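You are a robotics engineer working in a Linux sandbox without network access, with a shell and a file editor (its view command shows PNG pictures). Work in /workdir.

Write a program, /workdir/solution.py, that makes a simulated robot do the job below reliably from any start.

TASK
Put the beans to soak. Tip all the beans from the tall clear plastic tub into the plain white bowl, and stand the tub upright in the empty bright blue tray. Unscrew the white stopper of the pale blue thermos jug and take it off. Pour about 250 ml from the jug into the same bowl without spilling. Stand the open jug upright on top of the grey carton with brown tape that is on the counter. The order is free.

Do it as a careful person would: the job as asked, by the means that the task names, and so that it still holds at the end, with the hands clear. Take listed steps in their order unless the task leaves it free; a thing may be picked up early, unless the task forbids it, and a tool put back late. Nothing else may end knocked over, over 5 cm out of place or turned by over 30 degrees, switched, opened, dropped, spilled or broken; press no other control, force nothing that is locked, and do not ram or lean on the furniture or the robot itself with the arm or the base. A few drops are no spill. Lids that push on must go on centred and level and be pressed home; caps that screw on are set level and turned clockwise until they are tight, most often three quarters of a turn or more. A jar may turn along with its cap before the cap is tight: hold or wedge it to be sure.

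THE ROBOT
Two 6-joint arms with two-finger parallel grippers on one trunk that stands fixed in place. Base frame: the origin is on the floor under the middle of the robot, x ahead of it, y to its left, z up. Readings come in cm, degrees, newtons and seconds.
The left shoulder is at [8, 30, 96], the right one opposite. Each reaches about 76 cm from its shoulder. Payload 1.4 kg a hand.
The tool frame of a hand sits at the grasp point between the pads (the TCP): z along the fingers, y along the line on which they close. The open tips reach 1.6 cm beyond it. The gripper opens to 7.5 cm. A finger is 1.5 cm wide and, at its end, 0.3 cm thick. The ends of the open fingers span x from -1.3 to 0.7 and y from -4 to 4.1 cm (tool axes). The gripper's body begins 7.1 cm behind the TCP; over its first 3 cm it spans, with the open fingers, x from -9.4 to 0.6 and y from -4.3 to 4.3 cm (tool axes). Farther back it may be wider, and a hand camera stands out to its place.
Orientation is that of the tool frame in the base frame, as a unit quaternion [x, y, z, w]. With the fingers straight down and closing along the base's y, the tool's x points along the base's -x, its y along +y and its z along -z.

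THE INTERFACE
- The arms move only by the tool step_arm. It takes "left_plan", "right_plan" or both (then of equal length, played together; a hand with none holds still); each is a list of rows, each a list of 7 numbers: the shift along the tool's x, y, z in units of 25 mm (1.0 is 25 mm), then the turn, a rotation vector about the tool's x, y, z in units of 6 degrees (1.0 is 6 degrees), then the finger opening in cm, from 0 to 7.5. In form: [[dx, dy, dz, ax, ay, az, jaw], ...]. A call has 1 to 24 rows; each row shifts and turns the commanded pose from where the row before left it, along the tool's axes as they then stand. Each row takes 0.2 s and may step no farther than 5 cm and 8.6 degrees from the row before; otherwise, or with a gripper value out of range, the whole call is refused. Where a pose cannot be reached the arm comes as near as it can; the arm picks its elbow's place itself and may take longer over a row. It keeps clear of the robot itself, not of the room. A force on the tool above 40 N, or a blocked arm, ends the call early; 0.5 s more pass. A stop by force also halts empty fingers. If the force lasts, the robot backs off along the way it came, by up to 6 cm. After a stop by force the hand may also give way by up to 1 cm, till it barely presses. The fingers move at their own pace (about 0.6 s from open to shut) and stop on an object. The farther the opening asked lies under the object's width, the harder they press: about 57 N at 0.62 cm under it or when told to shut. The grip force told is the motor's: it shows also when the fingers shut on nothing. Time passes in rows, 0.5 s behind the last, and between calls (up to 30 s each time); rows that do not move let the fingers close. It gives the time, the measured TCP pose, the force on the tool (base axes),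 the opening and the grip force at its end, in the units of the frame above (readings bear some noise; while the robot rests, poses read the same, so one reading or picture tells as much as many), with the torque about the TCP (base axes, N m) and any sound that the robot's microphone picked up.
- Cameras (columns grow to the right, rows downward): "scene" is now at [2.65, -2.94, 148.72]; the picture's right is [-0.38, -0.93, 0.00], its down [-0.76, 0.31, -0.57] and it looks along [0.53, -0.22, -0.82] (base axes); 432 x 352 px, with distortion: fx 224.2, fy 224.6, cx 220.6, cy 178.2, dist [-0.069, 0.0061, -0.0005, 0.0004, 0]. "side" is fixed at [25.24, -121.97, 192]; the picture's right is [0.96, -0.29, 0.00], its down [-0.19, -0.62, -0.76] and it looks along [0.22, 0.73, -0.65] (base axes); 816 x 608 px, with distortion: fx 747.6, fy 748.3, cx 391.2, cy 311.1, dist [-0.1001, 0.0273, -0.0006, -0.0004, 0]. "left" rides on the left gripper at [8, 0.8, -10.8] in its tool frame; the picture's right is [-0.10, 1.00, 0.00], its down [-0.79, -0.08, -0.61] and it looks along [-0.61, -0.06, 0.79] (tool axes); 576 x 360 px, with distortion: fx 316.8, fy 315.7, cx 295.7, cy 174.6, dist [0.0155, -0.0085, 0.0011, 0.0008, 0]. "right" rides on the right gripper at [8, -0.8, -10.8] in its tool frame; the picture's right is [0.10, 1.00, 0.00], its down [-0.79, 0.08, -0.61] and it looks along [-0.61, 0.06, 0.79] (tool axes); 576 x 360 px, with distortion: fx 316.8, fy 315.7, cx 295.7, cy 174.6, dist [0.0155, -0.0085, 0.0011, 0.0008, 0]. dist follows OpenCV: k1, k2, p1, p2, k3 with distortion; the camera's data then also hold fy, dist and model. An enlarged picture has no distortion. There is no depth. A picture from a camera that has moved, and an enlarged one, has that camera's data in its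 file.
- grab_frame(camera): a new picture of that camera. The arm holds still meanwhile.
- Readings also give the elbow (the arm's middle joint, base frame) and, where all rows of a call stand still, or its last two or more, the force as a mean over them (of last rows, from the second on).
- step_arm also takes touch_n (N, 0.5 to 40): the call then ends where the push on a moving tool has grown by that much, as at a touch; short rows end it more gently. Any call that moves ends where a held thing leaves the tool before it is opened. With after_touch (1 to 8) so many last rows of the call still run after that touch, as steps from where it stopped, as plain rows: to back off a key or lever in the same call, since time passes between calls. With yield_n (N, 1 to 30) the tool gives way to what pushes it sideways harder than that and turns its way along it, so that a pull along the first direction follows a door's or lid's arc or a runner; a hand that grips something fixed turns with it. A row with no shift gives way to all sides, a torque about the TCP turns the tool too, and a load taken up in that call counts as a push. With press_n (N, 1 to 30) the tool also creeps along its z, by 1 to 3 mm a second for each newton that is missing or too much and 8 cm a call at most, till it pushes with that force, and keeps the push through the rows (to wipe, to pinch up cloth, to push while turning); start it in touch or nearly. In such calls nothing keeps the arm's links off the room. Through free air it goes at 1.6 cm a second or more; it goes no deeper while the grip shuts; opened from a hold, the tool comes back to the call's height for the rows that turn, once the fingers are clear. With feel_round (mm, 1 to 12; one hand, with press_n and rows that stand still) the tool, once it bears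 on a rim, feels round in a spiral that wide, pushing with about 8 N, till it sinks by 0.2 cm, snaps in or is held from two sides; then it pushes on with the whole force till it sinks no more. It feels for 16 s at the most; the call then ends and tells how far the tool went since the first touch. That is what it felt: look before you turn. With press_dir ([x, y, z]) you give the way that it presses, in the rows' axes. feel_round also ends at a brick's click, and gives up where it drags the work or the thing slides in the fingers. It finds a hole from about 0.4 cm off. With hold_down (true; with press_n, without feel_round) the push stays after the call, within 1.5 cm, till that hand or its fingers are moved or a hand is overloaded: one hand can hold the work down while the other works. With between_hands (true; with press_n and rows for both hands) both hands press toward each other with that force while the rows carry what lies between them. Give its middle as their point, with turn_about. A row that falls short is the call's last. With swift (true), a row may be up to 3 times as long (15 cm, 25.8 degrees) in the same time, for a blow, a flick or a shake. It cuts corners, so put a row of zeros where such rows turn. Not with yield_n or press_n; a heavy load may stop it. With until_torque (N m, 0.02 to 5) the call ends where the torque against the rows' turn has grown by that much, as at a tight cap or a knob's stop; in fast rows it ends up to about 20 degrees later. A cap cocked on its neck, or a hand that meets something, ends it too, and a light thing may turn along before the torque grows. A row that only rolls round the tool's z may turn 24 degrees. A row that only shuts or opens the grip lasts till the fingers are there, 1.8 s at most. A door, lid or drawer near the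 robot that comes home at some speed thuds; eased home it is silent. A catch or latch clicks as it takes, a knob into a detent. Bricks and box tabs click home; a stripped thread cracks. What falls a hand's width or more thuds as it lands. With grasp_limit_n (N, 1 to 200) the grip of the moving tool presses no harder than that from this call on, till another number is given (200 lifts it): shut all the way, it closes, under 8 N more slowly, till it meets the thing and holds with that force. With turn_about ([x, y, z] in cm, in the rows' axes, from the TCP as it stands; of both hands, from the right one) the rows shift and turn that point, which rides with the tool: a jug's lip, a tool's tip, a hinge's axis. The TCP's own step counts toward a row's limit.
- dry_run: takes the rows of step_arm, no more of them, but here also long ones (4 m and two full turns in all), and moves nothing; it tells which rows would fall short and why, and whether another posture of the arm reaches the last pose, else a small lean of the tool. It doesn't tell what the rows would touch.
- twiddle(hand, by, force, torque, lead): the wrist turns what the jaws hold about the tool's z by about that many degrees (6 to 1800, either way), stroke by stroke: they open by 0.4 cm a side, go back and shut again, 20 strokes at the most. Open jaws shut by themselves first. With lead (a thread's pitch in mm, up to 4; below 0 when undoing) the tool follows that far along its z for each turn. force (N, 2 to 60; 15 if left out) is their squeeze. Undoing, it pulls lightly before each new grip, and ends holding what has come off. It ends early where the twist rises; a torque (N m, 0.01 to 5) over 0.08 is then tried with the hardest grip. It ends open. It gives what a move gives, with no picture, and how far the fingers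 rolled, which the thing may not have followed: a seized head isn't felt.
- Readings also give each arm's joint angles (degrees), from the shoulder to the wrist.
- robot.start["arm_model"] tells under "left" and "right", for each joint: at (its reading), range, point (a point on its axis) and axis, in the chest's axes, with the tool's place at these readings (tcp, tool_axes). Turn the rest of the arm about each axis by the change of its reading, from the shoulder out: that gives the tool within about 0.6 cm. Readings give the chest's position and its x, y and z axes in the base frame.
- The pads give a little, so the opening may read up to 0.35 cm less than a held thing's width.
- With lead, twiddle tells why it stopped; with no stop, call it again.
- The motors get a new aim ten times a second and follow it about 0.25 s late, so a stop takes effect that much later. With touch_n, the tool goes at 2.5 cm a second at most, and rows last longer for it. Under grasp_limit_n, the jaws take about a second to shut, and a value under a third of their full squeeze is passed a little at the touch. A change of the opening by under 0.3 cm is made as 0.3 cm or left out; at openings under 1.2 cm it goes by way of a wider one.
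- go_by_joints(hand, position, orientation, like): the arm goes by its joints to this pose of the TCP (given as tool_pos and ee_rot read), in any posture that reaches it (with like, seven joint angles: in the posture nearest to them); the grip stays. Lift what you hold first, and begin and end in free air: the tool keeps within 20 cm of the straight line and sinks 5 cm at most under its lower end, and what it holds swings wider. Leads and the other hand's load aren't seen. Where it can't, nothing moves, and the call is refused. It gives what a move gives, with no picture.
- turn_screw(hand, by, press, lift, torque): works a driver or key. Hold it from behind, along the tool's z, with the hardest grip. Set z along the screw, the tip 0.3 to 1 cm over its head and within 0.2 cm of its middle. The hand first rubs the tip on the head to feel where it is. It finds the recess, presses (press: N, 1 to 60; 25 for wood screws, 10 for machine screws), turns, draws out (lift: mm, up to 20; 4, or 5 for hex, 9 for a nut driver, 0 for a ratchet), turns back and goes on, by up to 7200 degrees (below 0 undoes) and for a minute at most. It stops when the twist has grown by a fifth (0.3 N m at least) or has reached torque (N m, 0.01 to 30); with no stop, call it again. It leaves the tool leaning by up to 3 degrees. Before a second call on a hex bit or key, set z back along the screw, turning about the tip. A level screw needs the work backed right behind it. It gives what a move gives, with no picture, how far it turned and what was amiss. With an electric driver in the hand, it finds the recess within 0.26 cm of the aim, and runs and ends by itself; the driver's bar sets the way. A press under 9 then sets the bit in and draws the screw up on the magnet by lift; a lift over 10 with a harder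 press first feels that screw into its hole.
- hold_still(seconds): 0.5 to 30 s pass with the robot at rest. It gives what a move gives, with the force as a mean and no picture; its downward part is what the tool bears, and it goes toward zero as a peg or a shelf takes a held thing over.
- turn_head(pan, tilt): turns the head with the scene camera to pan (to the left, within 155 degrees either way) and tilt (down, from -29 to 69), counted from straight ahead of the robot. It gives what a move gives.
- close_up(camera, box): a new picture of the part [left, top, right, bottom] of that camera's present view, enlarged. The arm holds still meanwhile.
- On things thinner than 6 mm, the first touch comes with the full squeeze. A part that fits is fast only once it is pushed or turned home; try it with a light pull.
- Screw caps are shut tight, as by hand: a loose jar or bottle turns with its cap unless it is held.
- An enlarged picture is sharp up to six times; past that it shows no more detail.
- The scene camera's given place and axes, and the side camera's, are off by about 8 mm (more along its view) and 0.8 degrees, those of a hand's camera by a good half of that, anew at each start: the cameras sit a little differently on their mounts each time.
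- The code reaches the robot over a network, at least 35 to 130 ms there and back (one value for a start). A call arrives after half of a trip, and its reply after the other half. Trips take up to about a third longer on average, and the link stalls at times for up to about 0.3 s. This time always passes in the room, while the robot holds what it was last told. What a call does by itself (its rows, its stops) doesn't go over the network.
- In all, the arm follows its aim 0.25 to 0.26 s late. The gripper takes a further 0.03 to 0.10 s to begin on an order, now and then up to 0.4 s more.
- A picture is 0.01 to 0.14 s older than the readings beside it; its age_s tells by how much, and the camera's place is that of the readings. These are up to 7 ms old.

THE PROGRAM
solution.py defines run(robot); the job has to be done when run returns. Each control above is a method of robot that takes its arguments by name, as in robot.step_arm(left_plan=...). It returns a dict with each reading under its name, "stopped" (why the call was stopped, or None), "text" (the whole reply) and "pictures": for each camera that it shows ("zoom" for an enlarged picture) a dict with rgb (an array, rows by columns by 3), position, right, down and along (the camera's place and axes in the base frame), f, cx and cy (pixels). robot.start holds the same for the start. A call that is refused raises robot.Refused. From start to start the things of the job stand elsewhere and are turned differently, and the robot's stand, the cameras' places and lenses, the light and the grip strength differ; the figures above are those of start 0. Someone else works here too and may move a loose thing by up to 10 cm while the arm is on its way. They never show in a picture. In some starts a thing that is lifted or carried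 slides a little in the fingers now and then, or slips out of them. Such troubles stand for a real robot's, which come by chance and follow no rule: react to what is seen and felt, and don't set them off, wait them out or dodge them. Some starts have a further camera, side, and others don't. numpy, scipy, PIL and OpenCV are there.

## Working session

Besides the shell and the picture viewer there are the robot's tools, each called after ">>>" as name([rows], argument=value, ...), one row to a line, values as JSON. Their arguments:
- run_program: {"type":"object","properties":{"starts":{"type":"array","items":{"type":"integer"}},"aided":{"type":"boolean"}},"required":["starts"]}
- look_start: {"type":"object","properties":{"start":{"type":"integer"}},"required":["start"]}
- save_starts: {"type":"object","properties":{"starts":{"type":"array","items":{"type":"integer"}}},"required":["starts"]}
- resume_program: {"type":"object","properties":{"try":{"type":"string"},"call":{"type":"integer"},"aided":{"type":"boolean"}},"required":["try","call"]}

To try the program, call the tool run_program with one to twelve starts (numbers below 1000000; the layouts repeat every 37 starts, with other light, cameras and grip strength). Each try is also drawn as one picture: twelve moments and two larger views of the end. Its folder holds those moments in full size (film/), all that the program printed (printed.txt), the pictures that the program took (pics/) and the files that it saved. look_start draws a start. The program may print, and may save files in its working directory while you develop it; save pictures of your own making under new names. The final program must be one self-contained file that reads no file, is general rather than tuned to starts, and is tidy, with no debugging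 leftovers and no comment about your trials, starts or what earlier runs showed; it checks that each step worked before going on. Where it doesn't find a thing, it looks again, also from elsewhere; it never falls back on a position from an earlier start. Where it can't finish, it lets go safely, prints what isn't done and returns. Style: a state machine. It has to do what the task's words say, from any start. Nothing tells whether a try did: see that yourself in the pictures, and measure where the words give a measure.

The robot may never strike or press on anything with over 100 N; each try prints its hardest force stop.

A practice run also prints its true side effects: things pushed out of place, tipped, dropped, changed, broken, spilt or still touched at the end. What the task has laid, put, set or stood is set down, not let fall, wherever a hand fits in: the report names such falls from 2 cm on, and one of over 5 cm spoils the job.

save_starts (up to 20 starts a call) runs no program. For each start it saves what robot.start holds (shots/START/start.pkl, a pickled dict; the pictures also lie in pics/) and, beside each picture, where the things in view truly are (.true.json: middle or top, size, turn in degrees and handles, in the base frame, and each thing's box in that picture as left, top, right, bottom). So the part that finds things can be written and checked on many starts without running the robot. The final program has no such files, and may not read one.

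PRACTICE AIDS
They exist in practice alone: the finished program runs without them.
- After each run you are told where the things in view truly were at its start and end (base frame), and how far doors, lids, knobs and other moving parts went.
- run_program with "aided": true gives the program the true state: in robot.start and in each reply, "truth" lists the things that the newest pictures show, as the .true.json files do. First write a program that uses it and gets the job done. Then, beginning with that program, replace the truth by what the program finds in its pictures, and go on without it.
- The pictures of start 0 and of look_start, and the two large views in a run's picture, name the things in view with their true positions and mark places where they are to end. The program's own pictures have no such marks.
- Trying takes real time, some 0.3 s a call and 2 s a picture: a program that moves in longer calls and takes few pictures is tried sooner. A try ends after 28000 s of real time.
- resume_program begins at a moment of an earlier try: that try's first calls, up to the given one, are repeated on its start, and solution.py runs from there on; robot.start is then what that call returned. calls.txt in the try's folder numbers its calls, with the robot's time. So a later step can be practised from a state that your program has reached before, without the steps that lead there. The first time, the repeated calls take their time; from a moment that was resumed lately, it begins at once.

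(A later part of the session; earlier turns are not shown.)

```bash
            seen, match = self.eyes.inspect(HELD_JUG, arm.held, (reach, reach, reach, turn, turn, turn / 2))
            if match > HELD_JUG.least_match:
                grip = origin(arm.pose)
                turned = shift(grip) @ twist(rotvec(seen @ inverse(arm.held))) @ shift(-grip) @ arm.held
                arm.load.pose = inverse(arm.pose) @ turned
                arm.correct(placed(seen, HELD_JUG.middle) - placed(turned, HELD_JUG.middle))
                return

    def regauge(self, arm):
        """Note how the tub now sits in the fingers, as the hand's camera sees it."""
        arm.check_grip()
        seen = self.eyes.sight(arm, arm.held, 2.0)
        if seen is not None:
            arm.load.pose = inverse(arm.pose) @ seen

    # ------------------------------------------------------------ shared moves

    def steer(self, arm, reach):
        """Correct the arm by where its own camera sees the part that it reaches for."""
        pose, middle = self.things[arm.hold.thing].pose, arm.hold.middle
        seen = self.eyes.sight(arm, pose, reach)
        if seen is None:
            raise Setback(f"the {arm.hand} hand does not see the {arm.hold.thing}")
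        arm.correct(placed(pose, middle) - placed(seen, middle))

    def close_in(self, arm, grasp, stops):
        """Bring the open hand to the grasp, steering at each stop (how far back next, and how far to search)."""
        for back, reach in stops:
            arm.settle(0.4, 2)
            self.steer(arm, reach)
            arm.glide(backed(grasp, back), 1.2)
        for _ in range(2):
            arm.settle()
            self.steer(arm, 1.5)
            if length(origin(arm.pose) - origin(grasp)) < 0.5:
                return
            arm.hop(grasp)

    def reach_for(self, arm, hold, grasp):
        arm.jaw = hold.jaw
        arm.travel(backed(grasp, STAND_OFF, 1.5), self.solids(arm))
        self.confirm(hold.thing)
        arm.hold = hold
        self.close_in(arm, grasp, [(5.0, 4.0), (0.0, 2.0)])

    def pinch_knob(self, arm):
        """Shut the hand on the knob. A narrow grip has only its top, a wide one has the jug's neck."""
        arm.set_jaw(0.0)
        for _ in range(2):
            if 2 * KNOB_RADIUS - 0.25 < arm.opening < BY_KNOB.openings[1]:
                break
            rise = 0.7 if arm.opening > 2 * KNOB_RADIUS else -0.5
            arm.set_jaw(WIDE_JAW)
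            arm.hop(shift(rise * Z) @ arm.goal)
            arm.settle(0.25)
            arm.set_jaw(0.0)
        arm.check_grip()
        arm.relax()

    def withdraw(self, arm):
        """Open the hand, note where its load is left, and go home."""
        if arm.load.name:
            at = origin(arm.held)
            on_carton = within(self.things["carton"], CARTON_SIZE, at)
            floor = COUNTER + (CARTON_SIZE[2] if on_carton else 0.0)
            self.things[arm.load.name] = Thing(vector(at[0], at[1], floor), float(bearing(arm.held[:3, 0])))
            arm.load = NO_LOAD
        if arm.hold:
            arm.relax()
            arm.set_jaw(arm.hold.jaw)
            start, way_out, arm.hold = arm.goal, arm.hold.way_out, None
            arm.glide(backed(start, 2.5, way_out[1] / 6.0), 1.0)
            arm.glide(backed(start, *way_out), 1.0)
        if not arm.parked:
            arm.trim = np.zeros(6)
            arm.travel(arm.home, self.solids(arm))
            arm.correct(arm.bias)
            arm.hop(arm.home)

    # ------------------------------------------------------------ states: finding out what to do

    def unfold(self):
        for arm in self.arms:
            self.eyes.calibrate(arm)
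            arm.unfold()
        return self.survey

    def survey(self):
        """Find all things, and choose the hand that reaches both the bowl and the carton with the jug."""
        poses = {name: self.seek(name, PLACES) for name in LOOKS}
        correction = self.eyes.level(origin(np.stack(list(poses.values()))))
        self.eyes.glance()
        self.things = {name: self.eyes.standing(LOOKS[name], correction @ pose) for name, pose in poses.items()}
        self.eyes.chart(self.things)
        costs = []
        for arm in self.arms:
            load, solids = jug_load(np.eye(4), handle_grasp(arm, np.eye(4))), self.solids(arm, "jug")
            lighter = replace(load, weight=JUG_WEIGHT - WANTED_ML / 100.0)
            costs.append(pour_options(arm, load, self.things["bowl"], solids, self.eyes.wide.eye)[1].min()
                         + carton_options(arm, lighter, self.things["carton"], solids)[1].min())
        self.holder, self.turner = self.arms[::1 if costs[0] < costs[1] + 0.3 else -1]
        return self.choose

    def review(self):
        """With the hands clear, look how everything stands."""
        for name in ("bowl", "carton", "tray"):
            self.refresh(name)
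        thing = self.locate(self.errand)
        if self.errand == "jug":
            self.done["stopper"] = self.eyes.is_open(thing)
            self.done["jug"] = thing.at[2] > COUNTER + 1.0 and within(self.things["carton"], CARTON_SIZE, thing.at, 3.0)
            self.refresh("tub")
        else:
            self.done["tub"] = within(self.things["tray"], TRAY_FLOOR, thing.at)
        return self.choose

    def choose(self):
        """The water goes first, as it is measured in the empty bowl."""
        for errand, state in (("jug", self.turn_jug), ("tub", self.take_tub)):
            if not self.done[errand] and self.setbacks[errand] < MOST_SETBACKS and self.visits[state.__name__] < 12:
                self.errand = errand
                return state
        return None

    def let_go(self):
        """Put back what is still in the hands, and clear them away."""
        for arm in sorted(self.arms, key=lambda arm: arm is self.holder):
            if arm.load.name and arm.gripping:
                goal = arm.load.tool_at(arm.source)
                arm.travel(shift(2.5 * Z) @ goal, self.solids(arm, "jug"))
                arm.land(goal)
            self.withdraw(arm)
        if self.errand == "survey":
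            return self.survey
        return self.review if self.setbacks[self.errand] <= MOST_SETBACKS else self.choose

    # ------------------------------------------------------------ states: the jug

    def turn_jug(self):
        """Carry the jug by its knob until one hand can take its handle and the other its stopper."""
        arm, jug, solids = self.holder, self.things["jug"], self.solids(self.holder, "jug")
        if self.done["stopper"] or hold_cost(arm, self.turner, jug.at[None], np.array([jug.yaw]), solids)[0] < 1.2:
            return self.hold_jug
        grasp, path = plan_jug_move(arm, self.turner, jug, solids, self.eyes.bare)
        self.reach_for(arm, BY_KNOB, grasp)
        self.pinch_knob(arm)
        arm.lift(jug_load(jug.pose, arm.pose, 10.0), 2.5)
        arm.weigh()
        for pose in path[1:]:
            arm.check_grip()
            arm.glide(arm.load.tool_at(shift(2.5 * Z) @ pose), 3.0, 6.0)
            arm.source = pose
        arm.land(arm.load.tool_at(path[-1]))
        self.withdraw(arm)
        return self.review

    def hold_jug(self):
        arm = self.holder
        self.reach_for(arm, BY_HANDLE, handle_grasp(arm, self.things["jug"].pose))
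        arm.set_jaw(0.0)
        arm.check_grip()
        arm.relax(3)
        return self.lift_jug if self.done["stopper"] else self.unscrew

    def unscrew(self):
        """Turn the stopper stroke by stroke, in the end with a pull, until it comes up."""
        arm, jug = self.turner, self.things["jug"]
        pitch, first, last = plan_strokes(arm, jug.at, self.solids(arm, "jug") + solids_of("jug", jug)[3:])
        start, drift = (first + last) / 2, np.zeros(3)
        self.reach_for(arm, BY_KNOB, knob_grasp(jug.at, start, pitch))
        for _ in range(round(1100.0 / (last - first))):
            self.pinch_knob(arm)
            self.holder.feel()
            gripped, anchor = arm.pose, placed(inverse(self.holder.pose), origin(arm.pose))
            self.unscrewed += last - start
            pull = 2.5 if self.unscrewed > THREAD_TURN else 0.5
            t = fractions(math.ceil((last - start) / 6.0))
            turning = shift(jug.at + scaled(t, drift + pull * Z)) @ spin(Z, t * (last - start)) @ shift(-jug.at)
            arm.follow(turning @ gripped)
            if self.stopper_rise(anchor) > 1.3:
                arm.glide(shift(1.5 * Z) @ turning[-3] @ gripped, 0.5)
                if self.stopper_rise(anchor) > 2.4 and arm.gripping:
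                    arm.source = shift(jug.at + (KNOB_TOP - STOPPER_HEIGHT) * Z)
                    arm.load = Load("stopper", inverse(gripped) @ arm.source, STOPPER_POINTS)
                    arm.glide(shift(2.5 * Z) @ arm.goal, 0.8)
                    return self.stow_stopper
            drift += (origin(arm.pose) - origin(arm.goal)) * (1.0, 1.0, 0.0)
            start = first
            arm.relax(2)
            arm.set_jaw(WIDE_JAW)
            arm.glide(backed(knob_grasp(jug.at, last, pitch), 3.0, 1.8))
            arm.follow(backed(knob_grasp(jug.at, last + fractions(12) * (first - last), pitch), 3.0, 1.8))
            arm.glide(backed(knob_grasp(jug.at, first, pitch), 3.0, 0.5))
            self.close_in(arm, knob_grasp(jug.at, first, pitch), [(0.0, 2.0)])
        raise Setback("the stopper does not come loose")

    def stopper_rise(self, anchor):
        """How far the turning hand has risen over the anchor, a point that rides with the holding hand."""
        self.holder.feel()
        return origin(self.turner.pose)[2] - placed(self.holder.pose, anchor)[2]

    def stow_stopper(self):
        arm = self.turner
        arm.check_grip()
        goal = plan_stopper_place(arm, arm.load, self.solids(arm), self.eyes.bare)
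        arm.travel(backed(goal, 0.0, 5.0), self.solids(arm))
        arm.check_grip()
        arm.land(goal)
        self.withdraw(arm)
        self.done["stopper"] = self.eyes.is_open(self.things["jug"])
        if not self.done["stopper"]:
            raise Setback("the stopper is still in the jug")
        return self.lift_jug

    def lift_jug(self):
        arm = self.holder
        for name in ("bowl", "carton"):
            self.refresh(name)
        arm.lift(jug_load(self.things.pop("jug").pose, arm.pose, 10.0), 3.0)
        arm.weigh()
        arm.check_grip()
        self.watch(arm, 9.0)
        return self.place_jug if self.done["water"] else self.pour_water

    def pour_water(self):
        """Tilt the jug, ever more slowly, until the water in the bowl is enough."""
        arm = self.holder
        self.refresh("bowl")
        bowl = self.things["bowl"]
        paths, costs = pour_options(arm, arm.load, bowl, self.solids(arm), self.eyes.wide.eye)
        jugs = paths[cheapest(costs, "the jug does not reach the bowl")] @ arm.load.pose

        def tilted(deg):
            k = min(np.searchsorted(JUG_TILTS, deg, "right"), len(jugs) - 1)
            t = (deg - JUG_TILTS[k - 1]) / (JUG_TILTS[k] - JUG_TILTS[k - 1])
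            return arm.load.tool_at(blend(jugs[k - 1], jugs[k], np.array([t]))[0])

        arm.travel(shift(2.0 * Z) @ tilted(JUG_TILTS[0]), self.solids(arm))
        arm.settle(0.5, 2)
        self.watch(arm, 4.0)
        self.confirm("bowl")
        tilt = JUG_TILTS[0]
        before = water = self.eyes.water_in(bowl)
        try:
            while water < WANTED_ML and tilt < JUG_TILTS[-1]:
                flowing = water > before + 20.0
                tilt += 0.4 if flowing and water > 0.45 * WANTED_ML else 1.0 if flowing else np.interp(tilt, (70.0, 86.0), (7.0, 1.3))
                arm.hop(tilted(tilt))
                arm.check_grip()
                water = self.eyes.water_in(bowl)
        finally:
            for deg in np.linspace(tilt, JUG_TILTS[0], 6)[1:] if arm.gripping else ():
                arm.hop(tilted(deg))
        arm.robot.hold_still(seconds=3.0)
        water = self.eyes.water_in(bowl)
        arm.load.weight -= (water - before) / 100.0
        if water < WANTED_ML - 30.0:
            raise Setback(f"only {water:.0f} ml are in the bowl")
        print(f"The bowl holds {water:.0f} ml.")
        self.done["water"] = True
        return self.place_jug

    def place_jug(self):
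        arm = self.holder
        tools, costs = carton_options(arm, arm.load, self.things["carton"], self.solids(arm))
        goal = tools[cheapest(costs, "the jug does not reach the carton")] @ arm.load.pose
        arm.travel(arm.load.tool_at(shift(6.0 * Z) @ goal), self.solids(arm))
        arm.check_grip()
        arm.weigh()
        self.confirm("carton")
        for _ in range(2):
            arm.settle(0.5, 2)
            self.watch(arm, 9.0)
            arm.glide(arm.load.tool_at(shift(3.5 * Z) @ goal), 3.0, 6.0)
        arm.check_grip()
        arm.land(arm.load.tool_at(goal))
        self.withdraw(arm)
        return self.review

    # ------------------------------------------------------------ states: the tub

    def take_tub(self):
        tub, solids = self.locate("tub"), self.solids(None, "tub")
        uses = [lambda arm, load: tipping_options(arm, load, self.things["bowl"], solids),
                lambda arm, load: tray_options(arm, load, self.things["tray"], solids)]
        arm, grasp = plan_tub_grasp(self.arms, tub, uses, solids)
        self.tipper = arm
        self.reach_for(arm, BY_SIDES, grasp)
        arm.set_jaw(0.0)
        arm.check_grip()
        arm.relax()
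        arm.lift(tub_load(shift(self.things.pop("tub").at) @ spin(Z, yaw_of(arm.pose)), arm.pose), 5.0)
        return self.place_tub if self.done["beans"] else self.tip_beans

    def tip_beans(self):
        arm = self.tipper
        self.regauge(arm)
        paths, costs = tipping_options(arm, arm.load, self.things["bowl"], self.solids(arm))
        path = paths[cheapest(costs, "the tub does not reach the bowl")] @ arm.load.pose
        arm.travel(arm.load.tool_at(shift(1.5 * Z) @ path[0]), self.solids(arm))
        self.regauge(arm)
        self.confirm("bowl")
        tools = arm.load.tool_at(path)
        arm.glide(tools[0])
        arm.settle(0.4, 2)
        arm.follow(blend(tools[:-1], tools[1:], fractions(6)).reshape(-1, 4, 4))
        arm.follow(tools[[-2, -2, -1, -1, -1] * 3])
        arm.load.weight = 0.3
        arm.follow(blend(tools[:0:-1], tools[-2::-1], fractions(2)).reshape(-1, 4, 4))
        return self.check_beans

    def check_beans(self):
        """Show the inside of the tub to the head camera, and look for the heap in the bowl."""
        arm = self.tipper
        tools, costs = showing_options(arm, arm.load, self.eyes.wide.eye, self.solids(arm))
        arm.travel(tools[cheapest(costs, "the tub cannot be shown")], self.solids(arm))
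        self.regauge(arm)
        self.done["beans"] = not self.eyes.beans_in_tub(arm.held)
        return self.place_tub if self.done["beans"] or self.visits["check_beans"] > 2 else self.tip_beans

    def place_tub(self):
        arm = self.tipper
        self.refresh("tray")
        paths, costs = tray_options(arm, arm.load, self.things["tray"], self.solids(arm))
        path = paths[cheapest(costs, "the tub does not reach the tray")] @ arm.load.pose
        arm.travel(arm.load.tool_at(path[0]), self.solids(arm))
        arm.settle(0.4, 2)
        self.regauge(arm)
        self.confirm("tray")
        arm.glide(arm.load.tool_at(path[1]))
        arm.land(arm.load.tool_at(path[2]))
        self.withdraw(arm)
        self.done["beans"] &= self.eyes.beans_in_bowl(self.things["bowl"])
        return self.review


def run(robot):
    Job(robot).run()
EOF
cat > src/96_aided.py <<'EOF'


import pickle, traceback, time, os, re
np.set_printoptions(precision=1, suppress=True, linewidth=220)
LOG = open('log.txt', 'w', buffering=1)
def say(*a): print(*a, file=LOG)
JOB = []; LAST = {'T': {}}; SEEN = {}; KINDS = set()
def tr(r): return {t['name']: t for t in r.get('truth') or []}
TRUE = {'jug': 'thermos jug', 'tub': 'bean tub', 'bowl': 'noodle bowl', 'tray': 'blue tray', 'carton': 'spare straw carton'}
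def brief(*names):
    return ' '.join(f"{n.split()[-1]} {t.get('centre', t.get('top'))} y{t.get('yaw', 0):.0f} t{t.get('tilt', 0)}" for n, t in LAST['T'].items() if n in names)
def keep(tag, **extra):
    keep.n = getattr(keep, 'n', 0) + 1
    os.makedirs('data', exist_ok=True)
    r = LAST['pic']; cam, pic = next(iter(r['pictures'].items())); pic = dict(pic); rgb = pic.pop('rgb')
    pic['png'] = cv2.imencode('.png', rgb)[1].tobytes()
    job = JOB[0]
    pickle.dump(dict(tag=tag, pic=pic, truth=r.get('truth'), mount=job.eyes.mounts[LAST['cam']], t=LAST.get('t'), clutter=job.eyes.clutter,
                     arms={a.hand: dict(pose=a.pose, bias=a.bias, opening=a.opening, load=a.load.pose, weight=a.load.weight) for a in job.arms},
                     things={n: (t.at, t.yaw) for n, t in job.things.items()}, **extra), open(f'data/{keep.n:03d}_{tag}.pkl', 'wb'))
    return keep.n
class Spy:
    def __init__(self, robot): self.robot = robot; self.start = robot.start; self.Refused = robot.Refused; self.n = 0
    def __getattr__(self, name):
        f = getattr(self.robot, name)
        def call(**kw):
            r = f(**kw); self.n += 1; LAST['n'] = self.n
            if 't' in r: LAST['t'] = r['t']
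            if name in ('grab_frame', 'close_up'): LAST.update(pic=r, cam=kw['camera'])
            if r.get('truth'): LAST['T'] = tr(r)
            busy = {a.load.name for a in JOB[0].arms} | {a.hold.thing for a in JOB[0].arms if a.hold and a.jaw == 0}
            for n, t in tr(r).items():
                at = np.array(t.get('centre', t.get('top')), float); key = {v: k for k, v in TRUE.items()}.get(n, n)
                if key in busy or 'stopper' in n: SEEN.pop(n, None); continue
                if n in SEEN and length(SEEN[n] - at) > 0.5 and 'centre' in t and 'size' in t: say('     MOVED', self.n, n, SEEN[n], '->', at, 't', t.get('tilt')); SEEN[n] = at
                SEEN.setdefault(n, at)
            if name in ('step_arm', 'go_by_joints', 'hold_still'):
                for l in r.get('text', '').split('\n'):
                    if l.strip() and not re.match(r'(t|left_|right_|chest|head pan|truth|camera|picture|scene|side|left|right)\S*( \S+){0,2}:', l):
                        k = re.sub(r'[-\d.]+', '', l)[:40]
                        if k not in KINDS or re.search('short|clear|sound|thud|stop|left the|slip|slid', l): say('     NOTE', self.n, name, l[:260])
                        KINDS.add(k)
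                notes = [(k, r[k]) for k in r if 'reach' in k or 'sound' in k or 'heard' in k or 'clear' in k or 'micro' in k]
                if notes: say('     NOTE', self.n, name, notes)
            return r
        return call
DEPTH = [0]
def logged(name):
    f = getattr(Arm, name)
    def g(self, *a, **k):
        DEPTH[0] += 1
        try: return f(self, *a, **k)
        finally:
            DEPTH[0] -= 1
            if not DEPTH[0]:
                say(f" [{LAST.get('n')} {LAST.get('t', 0):.0f}] {self.hand[0]} {name} at {origin(self.pose)} err {origin(self.pose) - origin(self.goal)} {np.round(rotvec(self.pose @ inverse(self.goal)))} W {self.load.weight:.1f} op {self.opening}")
    setattr(Arm, name, g)
for _n in ('hop', 'follow', 'glide', 'travel', 'settle', 'relax', 'set_jaw', 'lift', 'weigh', 'land', 'unfold'): logged(_n)
_fit = View.fit
def fit(self, model, pose, *a, **k):
    out = _fit(self, model, pose, *a, **k); LAST['fit'] = out; p, m = out
    name = {jug_outline: 'jug', open_jug_outline: 'jug', held_jug_outline: 'jug', tub_outline: 'tub', bowl_outline: 'bowl', tray_outline: 'tray', carton_outline: 'carton'}.get(model)
    if name and LAST.get('cam') == 'scene' and not LAST.get('quiet'):
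        th = things_from(LAST['T']).get(name); n = keep('zoom_' + name, guess=pose, seen=p, match=m, model=model.__name__)
        say(f'   #{n} inspect {name} m{m:.2f} {origin(p)} y{bearing(p[:3, 0]):.0f} t{tilt_of(p):.1f} guess {origin(p) - origin(pose)} t{tilt_of(pose):.1f} true', f'{th.at} y{th.yaw:.0f} t{LAST["T"][TRUE[name]].get("tilt")}' if th else '')
    return out
View.fit = fit
_standing = Eyes.standing
def standing(self, look, pose, floor=COUNTER):
    out = _standing(self, look, pose, floor); say('   standing', look.outline.__name__[:-8], out.at, round(out.yaw)); return out
Eyes.standing = standing
_sight = Eyes.sight
def sight(self, arm, pose, reach):
    part = arm.hold; name = {top_outline: 'knob', handle_outline: 'handle', tub_outline: 'tub'}[part.outline]
    out = _sight(self, arm, pose, reach)
    p, m = LAST['fit']; n = keep(f'{arm.hand}_{name}', guess=pose, seen=p, match=m)
    R = spin(Z, -yaw_of(arm.pose))[:3, :3]
    say(f'   #{n} sight {name} m{m:.2f} off {R @ (placed(p, part.middle) - placed(pose, part.middle))} rot {np.round(R @ rotvec(p @ inverse(pose)))} bias {arm.bias}', brief(TRUE[part.thing], 'thermos stopper'))
    return out
Eyes.sight = sight
_glance = Eyes.glance
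def glance(self):
    _glance(self); keep('wide')
Eyes.glance = glance
def told(name):
    f = getattr(Eyes, name)
    def g(self, x):
        LAST['quiet'] = True; out = None
        try:
            out = f(self, x); return out
        finally:
            LAST['quiet'] = False; h = JOB[0].holder
            say(f'   #{keep(name, seen=LAST["fit"][0])} {name} {out if not isinstance(out, float) else round(out)} m{LAST["fit"][1]:.2f} tilt {tilt_of(h.goal @ h.load.pose):.1f}/{tilt_of(h.held):.1f}', brief('thermos jug') if name == 'water_in' else '')
    setattr(Eyes, name, g)
for _n in ('is_open', 'water_in', 'beans_in_bowl', 'beans_in_tub'): told(_n)
_rise = Job.stopper_rise
def stopper_rise(self, anchor):
    out = _rise(self, anchor); say(f'   rise {out:.1f} holder {origin(self.holder.pose)} q {np.round(self.turner.solve(self.turner.pose))}', brief('thermos jug', 'thermos stopper')); return out
Job.stopper_rise = stopper_rise
_after = Job.after_setback
def after_setback(self, state):
    say('!! SETBACK', state.__name__, traceback.format_exc().strip().split('\n')[-1].split('Setback:')[-1]); return _after(self, state)
Job.after_setback = after_setback
def state_logged(name):
    f = getattr(Job, name)
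    def g(self):
        say('==', name, LAST.get('n'), 't%.0f' % LAST.get('t', 0), 'real %.0f' % (time.time() - T0)); return f(self)
    g.__name__ = name; setattr(Job, name, g)
for _n in 'unfold survey review let_go turn_jug hold_jug unscrew stow_stopper lift_jug pour_water place_jug take_tub tip_beans check_beans place_tub'.split(): state_logged(_n)
T0 = time.time()
def run(robot):
    job = Job(Spy(robot)); JOB.append(job)
    try: job.run(); say('== end', LAST.get('n'), 't%.0f' % LAST.get('t', 0), job.done)
    except Exception:
        say(traceback.format_exc()); print(traceback.format_exc()[-300:])
EOF
python - <<'EOF'
s=open('/workdir/fake.py').read()
a=s.index("Eyes.search=")
s=s[:a]+'''NAME=lambda look:look.outline.__name__[:-8].split('_')[-1]
Eyes.search=lambda self,look,places:(JOB[0].things.get(NAME(look)) or TH[NAME(look)]).pose
Eyes.scan=lambda self,look,places:(None,0.)
Arm.gripping=property(lambda s:s.hold is not None)
def face(self,p): self.glance()
_chart=Eyes.chart
def chart(self,things):
    _chart(self,things); k=r.T.get('kettle switch'); k=np.array(k.get('centre',k.get('top'))) if k else np.array([61.6,-60,0])
    self.clutter=[solid((k[0]+11,k[1]+1.9),85,107,10.), solid((60,k[1]-35),85,107,1.,(30,5))]
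Eyes.chart=chart; Eyes.bare=lambda self,at,r:np.ones(len(at),bool)
Eyes.is_open=lambda self,j:'stopper' in JOB[0].things
W=[0]
def wi(self,b): W[0]=max(W[0],(tilt_of(JOB[0].holder.held)-89)*30); return W[0]
Eyes.water_in=wi; Eyes.beans_in_tub=lambda s,t:False; Eyes.beans_in_bowl=lambda s,t:True
Job.stopper_rise=lambda s,a:3. if s.unscrewed>560 else 0.
Job.pinch_knob=lambda s,a:a.set_jaw(0.)
keep=lambda *a,**k:0
t0=time.time(); run(r); print(sys.argv[1],JOB[0].holder.hand,'sim %.0f calls %d cpu %.0f'%(r.t,LAST['n'],time.time()-t0),dict(JOB[0].visits)['turn_jug'])
'''
s=s.replace("os.makedirs('/tmp/fk',exist_ok=True); os.chdir('/tmp/fk')","os.makedirs('/tmp/fk/'+sys.argv[1],exist_ok=True); os.chdir('/tmp/fk/'+sys.argv[1])")
open('/workdir/fake.py','w').write(s)
EOF
./build.sh 10 20 30 40 50 60 70 72 74 80 95 96 && python fake.py 1; python fake.py 0
```

```text
1829 solution.py
The bowl holds 260 ml.
1 left sim 320 calls 287 cpu 2 1
The bowl holds 260 ml.
0 right sim 434 calls 415 cpu 2 3
```

```bash
cd /workdir && ls && wc -l src/* && cat build.sh
```

```text
__pycache__
build.sh
dd.py
dev.py
fake.py
layouts.py
lg.py
mont.py
old
pics
runs
shots
solution.py
src
start0
summ.py
t_cues.py
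t_fing.py
t_gauge.py
t_knob.py
t_plan.py
t_shape.py
t_tub.py
t_tub2.py
t_unfold.py
t_water.py
t_wide.py
t_yaw.py
vis.py
   39 src/10_head.py
  129 src/20_geometry.py
   94 src/30_room.py
  136 src/40_linkage.py
  212 src/50_plans.py
  161 src/60_arm.py
  129 src/70_view.py
  177 src/72_models.py
  196 src/74_eyes.py
  432 src/80_job.py
    9 src/95_truth.py
  115 src/96_aided.py
   36 src/97_exp.py
   94 src/kin.py
 1959 total
#!/bin/bash
cd /workdir; cat $(for n in "$@"; do ls src/${n}_*.py; done) > solution.py; python -m py_compile solution.py && wc -l solution.py
```

```bash
cd /workdir && cat src/10_head.py src/20_geometry.py src/30_room.py src/40_linkage.py
```

```text
"""Put the beans to soak.

One hand turns the thermos jug by its stopper, if need be, and then holds it by its handle while the
other unscrews the stopper and sets it down. The jug is tilted until the head camera sees 250 ml in
the bowl, and is stood on the carton. Then the beans are tipped in and the tub is stood in the tray.

Lengths are in cm, angles in degrees, forces in newtons. Poses are 4 x 4 matrices in the base frame;
most functions take stacks of them, so that many ways to move are weighed at once.
"""
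import math
from collections import Counter
from dataclasses import dataclass, replace

import cv2
import numpy as np
from scipy.spatial.transform import Rotation

COUNTER = 85.0
COUNTER_EDGE = 28.0

# Round things as (radius, height) profiles over their foot.
JUG_PROFILE = [(6.5, 0.0), (6.5, 17.0), (3.2, 21.7), (3.2, 24.2)]
JUG_LIP = (4.0, 0.0, 24.2)
HANDLE_REACH, HANDLE_RADIUS, HANDLE_LOW, HANDLE_HIGH = 11.65, 0.85, 6.5, 16.2
KNOB_RADIUS, KNOB_TOP = 1.8, 26.6
STOPPER_RADIUS, STOPPER_HEIGHT = 2.45, 4.6
TUB_PROFILE = [(3.1, 0.0), (3.8, 11.0)]
BOWL_RADIUS, BOWL_HEIGHT = 9.5, 8.5
BOWL_INSIDE = [(3.1, 1.0), (4.3, 2.25), (6.25, 4.6), (7.6, 6.35), (9.15, 8.5)]
CARTON_SIZE, TAPE_WIDTH = (26.0, 16.0, 9.0), 4.8
TRAY_SIZE, TRAY_FLOOR = (24.3, 31.4, 7.5), (17.9, 25.0, 0.3)

WANTED_ML = 250.0


class Setback(Exception):
    """A step did not work out; the state machine decides what to try next."""


# ---------------------------------------------------------------- geometry

X, Y, Z = np.eye(3)


def vector(x, y, z):
    return np.stack(np.broadcast_arrays(x, y, z), -1).astype(float)


def heading(deg):
    return vector(np.cos(np.radians(deg)), np.sin(np.radians(deg)), 0.0)


def bearing(v):
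    return np.degrees(np.arctan2(v[..., 1], v[..., 0]))


def wrap(deg):
    return (deg + 180.0) % 360.0 - 180.0


def length(v):
    return np.linalg.norm(v, axis=-1)


def dot(a, b):
    return np.sum(a * b, axis=-1)


def scaled(factor, v):
    return np.asarray(factor, float)[..., None] * v


def grid(*axes):
    """Every combination of the values, as one flat array for each axis."""
    return [a.ravel() for a in np.meshgrid(*axes, indexing="ij")]


def shift(v):
    v = np.asarray(v, float)
    pose = np.tile(np.eye(4), v.shape[:-1] + (1, 1))
    pose[..., :3, 3] = v
    return pose


def twist(v):
    v = np.asarray(v, float)
    pose = np.tile(np.eye(4), v.shape[:-1] + (1, 1))
    turns = Rotation.from_rotvec(v.reshape(-1, 3), degrees=True).as_matrix()
    pose[..., :3, :3] = turns.reshape(v.shape[:-1] + (3, 3))
    return pose


def spin(axis, deg):
    return twist(scaled(deg, axis))


def aim(point, yaw, pitch):
    """A tool pose with the fingers along yaw, pitch degrees downward, and the camera underneath."""
    return shift(point) @ spin(Z, yaw) @ spin(Y, 90.0 + np.asarray(pitch))


def origin(pose):
    return pose[..., :3, 3]


def rotvec(pose):
    turns = Rotation.from_matrix(pose[..., :3, :3].reshape(-1, 3, 3))
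    return turns.as_rotvec(degrees=True).reshape(pose.shape[:-2] + (3,))


def inverse(pose):
    return np.linalg.inv(pose)


def carried(pose, points):
    """The points (n x 3) of a body that stands at each of the poses."""
    return points @ np.swapaxes(pose[..., :3, :3], -1, -2) + origin(pose)[..., None, :]


def placed(pose, point):
    return pose[..., :3, :3] @ point + origin(pose)


def yaw_of(tool):
    return bearing(tool[..., :3, 1]) - 90.0


def tilt_of(pose):
    return np.degrees(np.arccos(np.clip(pose[..., 2, 2], -1.0, 1.0)))


def backed(tool, back, up=0.0):
    """The tool pose drawn back level, and raised."""
    return shift(scaled(up, Z) - scaled(back, heading(yaw_of(tool)))) @ tool


def blend(a, b, t):
    """Poses on the straight way from a to b, at the fractions t."""
    a, b = a[..., None, :, :], b[..., None, :, :]
    poses = a @ twist(scaled(t, rotvec(inverse(a) @ b)))
    poses[..., :3, 3] = origin(a) + scaled(t, origin(b) - origin(a))
    return poses


def fractions(n):
    return np.arange(1, n + 1) / n


def steps_between(a, b, cm, deg):
    return max(1, math.ceil(max(length(origin(b) - origin(a)) / cm, length(rotvec(inverse(a) @ b)) / deg)))


def ring(radius, height, n=12):
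    return radius * heading(np.arange(n) * 360.0 / n) + height * Z


def radius_at(profile, height):
    radii, heights = np.transpose(profile)
    return np.interp(height, heights, radii)


def skin(profile, spacing=3.0):
    """Points all over a round thing."""
    top = profile[-1][1]
    heights = np.linspace(0.0, top, math.ceil(top / spacing) + 1)
    return np.vstack([ring(radius_at(profile, h), h, 8) for h in heights])


# ---------------------------------------------------------------- the things and the room they take

@dataclass
class Thing:
    """Where a thing's foot stands. The jug's yaw is the way its spout points, opposite the handle."""
    at: np.ndarray
    yaw: float = 0.0

    @property
    def pose(self):
        return shift(self.at) @ spin(Z, self.yaw)


def solid(middle, low, high, radius=0.0, half=(0.0, 0.0), yaw=0.0):
    """An upright box with rounded edges; with a radius alone, a cylinder."""
    return [middle[0], middle[1], low, high, radius, half[0], half[1], math.radians(yaw)]


def within(thing, size, point, inset=0.0):
    """Whether the point lies over a box of that size."""
    return bool((abs(placed(inverse(thing.pose), point)[:2]) < np.divide(size[:2], 2) - inset).all())


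def solids_of(name, thing):
    at, foot, ahead = thing.at, thing.at[2], heading(thing.yaw)
    if name == "jug":
        return [solid(at, foot, foot + 19.0, 6.5), solid(at, foot, foot + 24.2, 4.5),
                solid(at, foot, foot + KNOB_TOP, STOPPER_RADIUS),
                solid(at - 9.0 * ahead, foot + 5.6, foot + 17.1, HANDLE_RADIUS, (2.65, 0.0), thing.yaw)]
    if name == "carton":
        return [solid(at, foot, foot + CARTON_SIZE[2], half=np.divide(CARTON_SIZE[:2], 2), yaw=thing.yaw)]
    if name == "tray":
        walls = []
        for side in range(4):
            outer, inner, span = TRAY_SIZE[side % 2] / 2, TRAY_FLOOR[side % 2] / 2, TRAY_SIZE[1 - side % 2] / 2
            yaw = thing.yaw + 90.0 * side
            walls.append(solid(at + (0.75 * outer + 0.25 * inner) * heading(yaw), foot, foot + TRAY_SIZE[2],
                               half=((outer - inner) / 4, span), yaw=yaw))
        return walls
    radius, height = {"bowl": (BOWL_RADIUS, BOWL_HEIGHT), "tub": TUB_PROFILE[-1],
                      "stopper": (STOPPER_RADIUS, STOPPER_HEIGHT)}[name]
    return [solid(at, foot, foot + height, radius)]


def gap(points, solids):
    """How far each point is from the nearest of the solids; below zero inside one."""
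    x, y, z = np.moveaxis(np.asarray(points, np.float32), -1, 0)
    nearest = np.full(x.shape, 99.0, np.float32)
    for mx, my, low, high, radius, hx, hy, yaw in np.asarray(solids, np.float32).reshape(-1, 8):
        u = abs((x - mx) * np.cos(yaw) + (y - my) * np.sin(yaw)) - hx
        v = abs((y - my) * np.cos(yaw) - (x - mx) * np.sin(yaw)) - hy
        side = np.sqrt(np.maximum(u, 0) ** 2 + np.maximum(v, 0) ** 2) + np.minimum(np.maximum(u, v), 0) - radius
        over = np.maximum(low - z, z - high)
        away = np.sqrt(np.maximum(side, 0) ** 2 + np.maximum(over, 0) ** 2) + np.minimum(np.maximum(side, over), 0)
        nearest = np.minimum(nearest, away)
    return nearest


FURNITURE = [solid((70.0, 0.0), 0.0, COUNTER, half=(45.0, 150.0))]
TRUNK = [solid((3.0, 0.0), 0.0, 86.5, half=(12.5, 42.5)), solid((-5.0, 0.0), 0.0, 160.0, 3.0)]
ARM_BASES = [solid((6.0, y), 0.0, 100.0, 6.0) for y in (-30.0, 30.0)]

JUG_POINTS = np.vstack([skin(JUG_PROFILE), [JUG_LIP],
                        vector(*grid([-HANDLE_REACH - HANDLE_RADIUS, -9.0], [0.0], [5.6, 11.0, 17.1]))])
TUB_POINTS = skin(TUB_PROFILE)
STOPPER_POINTS = skin([(STOPPER_RADIUS, 0.0), (STOPPER_RADIUS, STOPPER_HEIGHT)])


def hand_points(jaw):
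    """Points on the fingers, the gripper's body and the camera, in the tool frame."""
    half = jaw / 2
    outline = [(0.7, half + 0.3, 1.6), (-0.7, half + 0.3, 1.6), (0.7, half + 0.9, -1.5), (-3.3, half + 0.9, -1.5),
               (0.7, half + 1.5, -4.3), (-5.8, half + 1.5, -4.3), (0.7, 4.3, -7.1), (-4.4, 4.3, -7.1),
               (-9.4, 4.3, -7.1), (0.7, 4.3, -10.1), (-4.4, 4.3, -10.1), (-9.4, 4.3, -10.1), (0.7, 1.4, -7.1),
               (9.7, 2.9, -9.5), (11.1, 2.9, -11.3), (7.8, 2.9, -13.9), (5.0, 2.0, -12.5)]
    return np.vstack([outline, np.multiply(outline, (1.0, -1.0, 1.0))])


@dataclass
class Load:
    """What a hand holds: the thing's pose in the tool frame, its points, its weight and where that acts."""
    name: str
    pose: np.ndarray
    points: np.ndarray
    weight: float = 0.0
    centre: tuple = (0.0, 0.0, 0.0)

    def tool_at(self, pose):
        return pose @ inverse(self.pose)


NO_LOAD = Load("", np.eye(4), np.zeros((0, 3)))


# ---------------------------------------------------------------- the arm's build, and planning with it

UPPER_ARM, FOREARM, FOREARM_BEND, WRIST, HAND, CRANK = 26.4, 25.22, 13.76, 7.42, 16.6, 4.45
JOINT_LOW = np.array([-148.0, -88.0, FOREARM_BEND + 6.0, -88.0, 2.0, -118.0])
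JOINT_HIGH = np.array([173.0, 118.0, 175.0, 88.0, 178.0, 118.0])
STIFFNESS = np.array([80.0, 80.0, 80.0, 12.0, 12.0, 12.0])     # N m per radian
LINK_RADIUS = 3.5


def shortfall(value, wanted):
    return np.maximum(1.0 - value / wanted, 0.0) ** 2


class Linkage:
    """Kinematics of one arm, and the cost of moving it through given poses."""

    def __init__(self, hand):
        self.hand = hand
        self.side = 1.0 if hand == "left" else -1.0
        self.root = np.array([6.0, 30.0 * self.side, 96.0])

    def solve(self, tool):
        """Joint angles for tool poses; out of reach, the elbow comes out a little beyond its limit."""
        x, z = tool[..., :3, 0], tool[..., :3, 2]
        hub = origin(tool) - HAND * z - CRANK * x - self.root
        yaw = bearing(hub)
        out, across = heading(yaw), heading(yaw + 90.0)
        pitch = (np.arctan2(dot(z, out), z[..., 2]) + np.pi / 2) % (2 * np.pi) - np.pi / 2
        far, high = dot(hub, out) - 2.0 - WRIST * np.sin(pitch), hub[..., 2] - WRIST * np.cos(pitch)
        fold = np.clip((far ** 2 + high ** 2 - UPPER_ARM ** 2 - FOREARM ** 2) / (2 * UPPER_ARM * FOREARM), -1, 0.9946)
        bend = np.arccos(fold)
        lean = np.arctan2(far, high) - np.arctan2(FOREARM * np.sin(bend), UPPER_ARM + FOREARM * fold)
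        level = np.cross(across, scaled(np.sin(pitch), out) + scaled(np.cos(pitch), Z))
        roll = np.degrees(np.arctan2(dot(np.cross(level, x), z), dot(level, x)))
        swing = np.degrees(np.arcsin(np.clip(dot(z, across), -1, 1)))
        shoulder, elbow = np.degrees(lean), np.degrees(bend) + FOREARM_BEND
        return np.stack([-self.side * yaw, shoulder, elbow, wrap(np.degrees(pitch) - shoulder - elbow),
                         90.0 + self.side * swing, -self.side * roll], -1)

    def place(self, q):
        """The tool's pose at these joint angles, with a point on each joint's axis and the axis itself."""
        q = np.moveaxis(q, -1, 0)
        plane = spin(Z, -self.side * q[0])
        out, across = plane[..., :3, 0], plane[..., :3, 1]

        def along(deg):
            return scaled(np.sin(np.radians(deg)), out) + scaled(np.cos(np.radians(deg)), Z)

        shoulder = self.root + 2.0 * out
        elbow = shoulder + UPPER_ARM * along(q[1])
        wrist = elbow + FOREARM * along(q[1] + q[2] - FOREARM_BEND)
        hub = wrist + WRIST * along(q[1] + q[2] + q[3])
        link = shift(hub) @ plane @ spin(Y, q[1] + q[2] + q[3])
        tool = link @ spin(X, -self.side * (q[4] - 90.0)) @ spin(Z, -self.side * q[5]) @ shift((CRANK, 0.0, HAND))
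        points = np.stack(np.broadcast_arrays(self.root, shoulder, elbow, wrist, hub, hub), -2)
        axes = np.stack(np.broadcast_arrays(-self.side * Z, across, across, across, -self.side * link[..., :3, 0],
                                            -self.side * tool[..., :3, 2]), -2)
        return tool, points, axes

    def sag(self, q, load):
        """How far the soft joints give under each newton of the load's weight."""
        tool, points, axes = self.place(q)
        centre = carried(tool @ load.pose, np.array([load.centre]))
        return np.degrees(dot(axes, np.cross((centre - points) / 100.0, Z)) / STIFFNESS)

    def links(self, q):
        """Middles of the balls that enclose the arm from the elbow to the gripper's body."""
        tool, points, axes = self.place(q)
        elbow, wrist, hub = points[..., 2, :], points[..., 3, :], points[..., 4, :]
        motor = hub + 6.0 * self.side * axes[..., 4, :]
        forearm = [elbow + t * (wrist - elbow) for t in np.linspace(0.0, 1.0, 5)]
        return np.stack(forearm + [hub, motor, hub + 4.0 * tool[..., :3, 2]], -2)

    def as_solids(self, tool, jaw):
        balls = [(p, LINK_RADIUS) for p in self.links(self.solve(tool))]
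        balls += [(p, 1.0) for p in carried(tool, hand_points(jaw))]
        return [solid(p, p[2] - r, p[2] + r, r) for p, r in balls]

    def clearance(self, tools, solids, jaw, load=NO_LOAD):
        """The least gap of arm, hand and load from the solids, at each pose."""
        points = np.vstack([hand_points(jaw), carried(load.pose, load.points)])
        hand = gap(carried(tools, points), solids + TRUNK + ARM_BASES).min(-1)
        return np.minimum(hand, gap(self.links(self.solve(tools)), solids + TRUNK).min(-1) - LINK_RADIUS)

    def strain(self, tools, load=NO_LOAD):
        """A cost for each pose: zero in comfort, 1 at a joint's limit, infinite beyond."""
        q = self.solve(tools)
        sag = self.sag(q, load) * load.weight if load.weight else np.zeros(6)
        slack = np.minimum(np.minimum(q, q + sag) - JOINT_LOW, JOINT_HIGH - np.maximum(q, q + sag)).min(-1)
        spare_reach = (UPPER_ARM + FOREARM) * (1.0 - np.cos(np.radians(q[..., 2] - FOREARM_BEND) / 2))
        return np.where(slack > 0, np.maximum(shortfall(slack, 18.0), shortfall(spare_reach, 3.0)), np.inf)

    def cost(self, paths, solids, jaw, load=NO_LOAD, margin=3.0, least=0.5):
        """A cost for each path (a row of tool poses): its worst strain and its narrowest gap."""
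        cost = self.strain(paths, load).max(-1)
        fit = np.isfinite(cost)
        if fit.any():
            room = self.clearance(paths[fit], solids, jaw, load).min(-1)
            cost[fit] += np.where(room > least, 2.0 * shortfall(room, margin), np.inf)
        return cost

    def sweep(self, a, b, n):
        """Poses from a to b that swing round the arm's root."""
        turns = [bearing(origin(pose) - self.root) for pose in (a, b)]
        flat = [spin(Z, -turn) @ shift(-self.root) @ pose for turn, pose in zip(turns, (a, b))]
        t = fractions(n)
        return shift(self.root) @ spin(Z, scaled(turns[0], 1 - t) + scaled(turns[1], t)) @ blend(*flat, t)

    def route(self, a, b, solids, jaw, load=NO_LOAD):
        """A clear way from a to b: up and in as far as needed, across, and out and down."""
        def stations(pose):
            rise, draw = grid([0.0, 3.0, 7.0, 12.0, 18.0, 26.0], [0.0, 8.0, 18.0])
            return shift(scaled(rise, Z) - scaled(draw, heading(bearing(origin(pose) - self.root)))) @ pose

        def toll(legs, least):
            strain = self.strain(legs, load).max(-1)
            room = self.clearance(legs, solids, jaw, load)
            way = length(np.diff(origin(legs), axis=-2)).sum(-1)
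            return strain + way / 40.0 + np.where(room.min(-1) > least, 6.0 * shortfall(room, 5.0).mean(-1), np.inf)

        least = np.minimum(self.clearance(np.stack([a, b]), solids, jaw, load) - 0.4, 1.5)
        first, last = stations(a), stations(b)
        leave, arrive = toll(self.sweep(a, first, 5), least[0]), toll(self.sweep(b, last, 5), least[1])
        i, j = grid(np.flatnonzero(np.isfinite(leave)), np.flatnonzero(np.isfinite(arrive)))
        costs = leave[i] + arrive[j] + toll(self.sweep(first[i], last[j], 14), least.min()) if len(i) else []
        best = cheapest(costs, f"no clear way for the {self.hand} arm")
        stops = [a, first[i[best]], last[j[best]], b]
        return np.concatenate([self.sweep(p, q, steps_between(p, q, 2.0, 4.0)) for p, q in zip(stops, stops[1:])])


def cheapest(costs, complaint):
    if not np.isfinite(costs).any():
        raise Setback(complaint)
    return int(np.argmin(costs))
```

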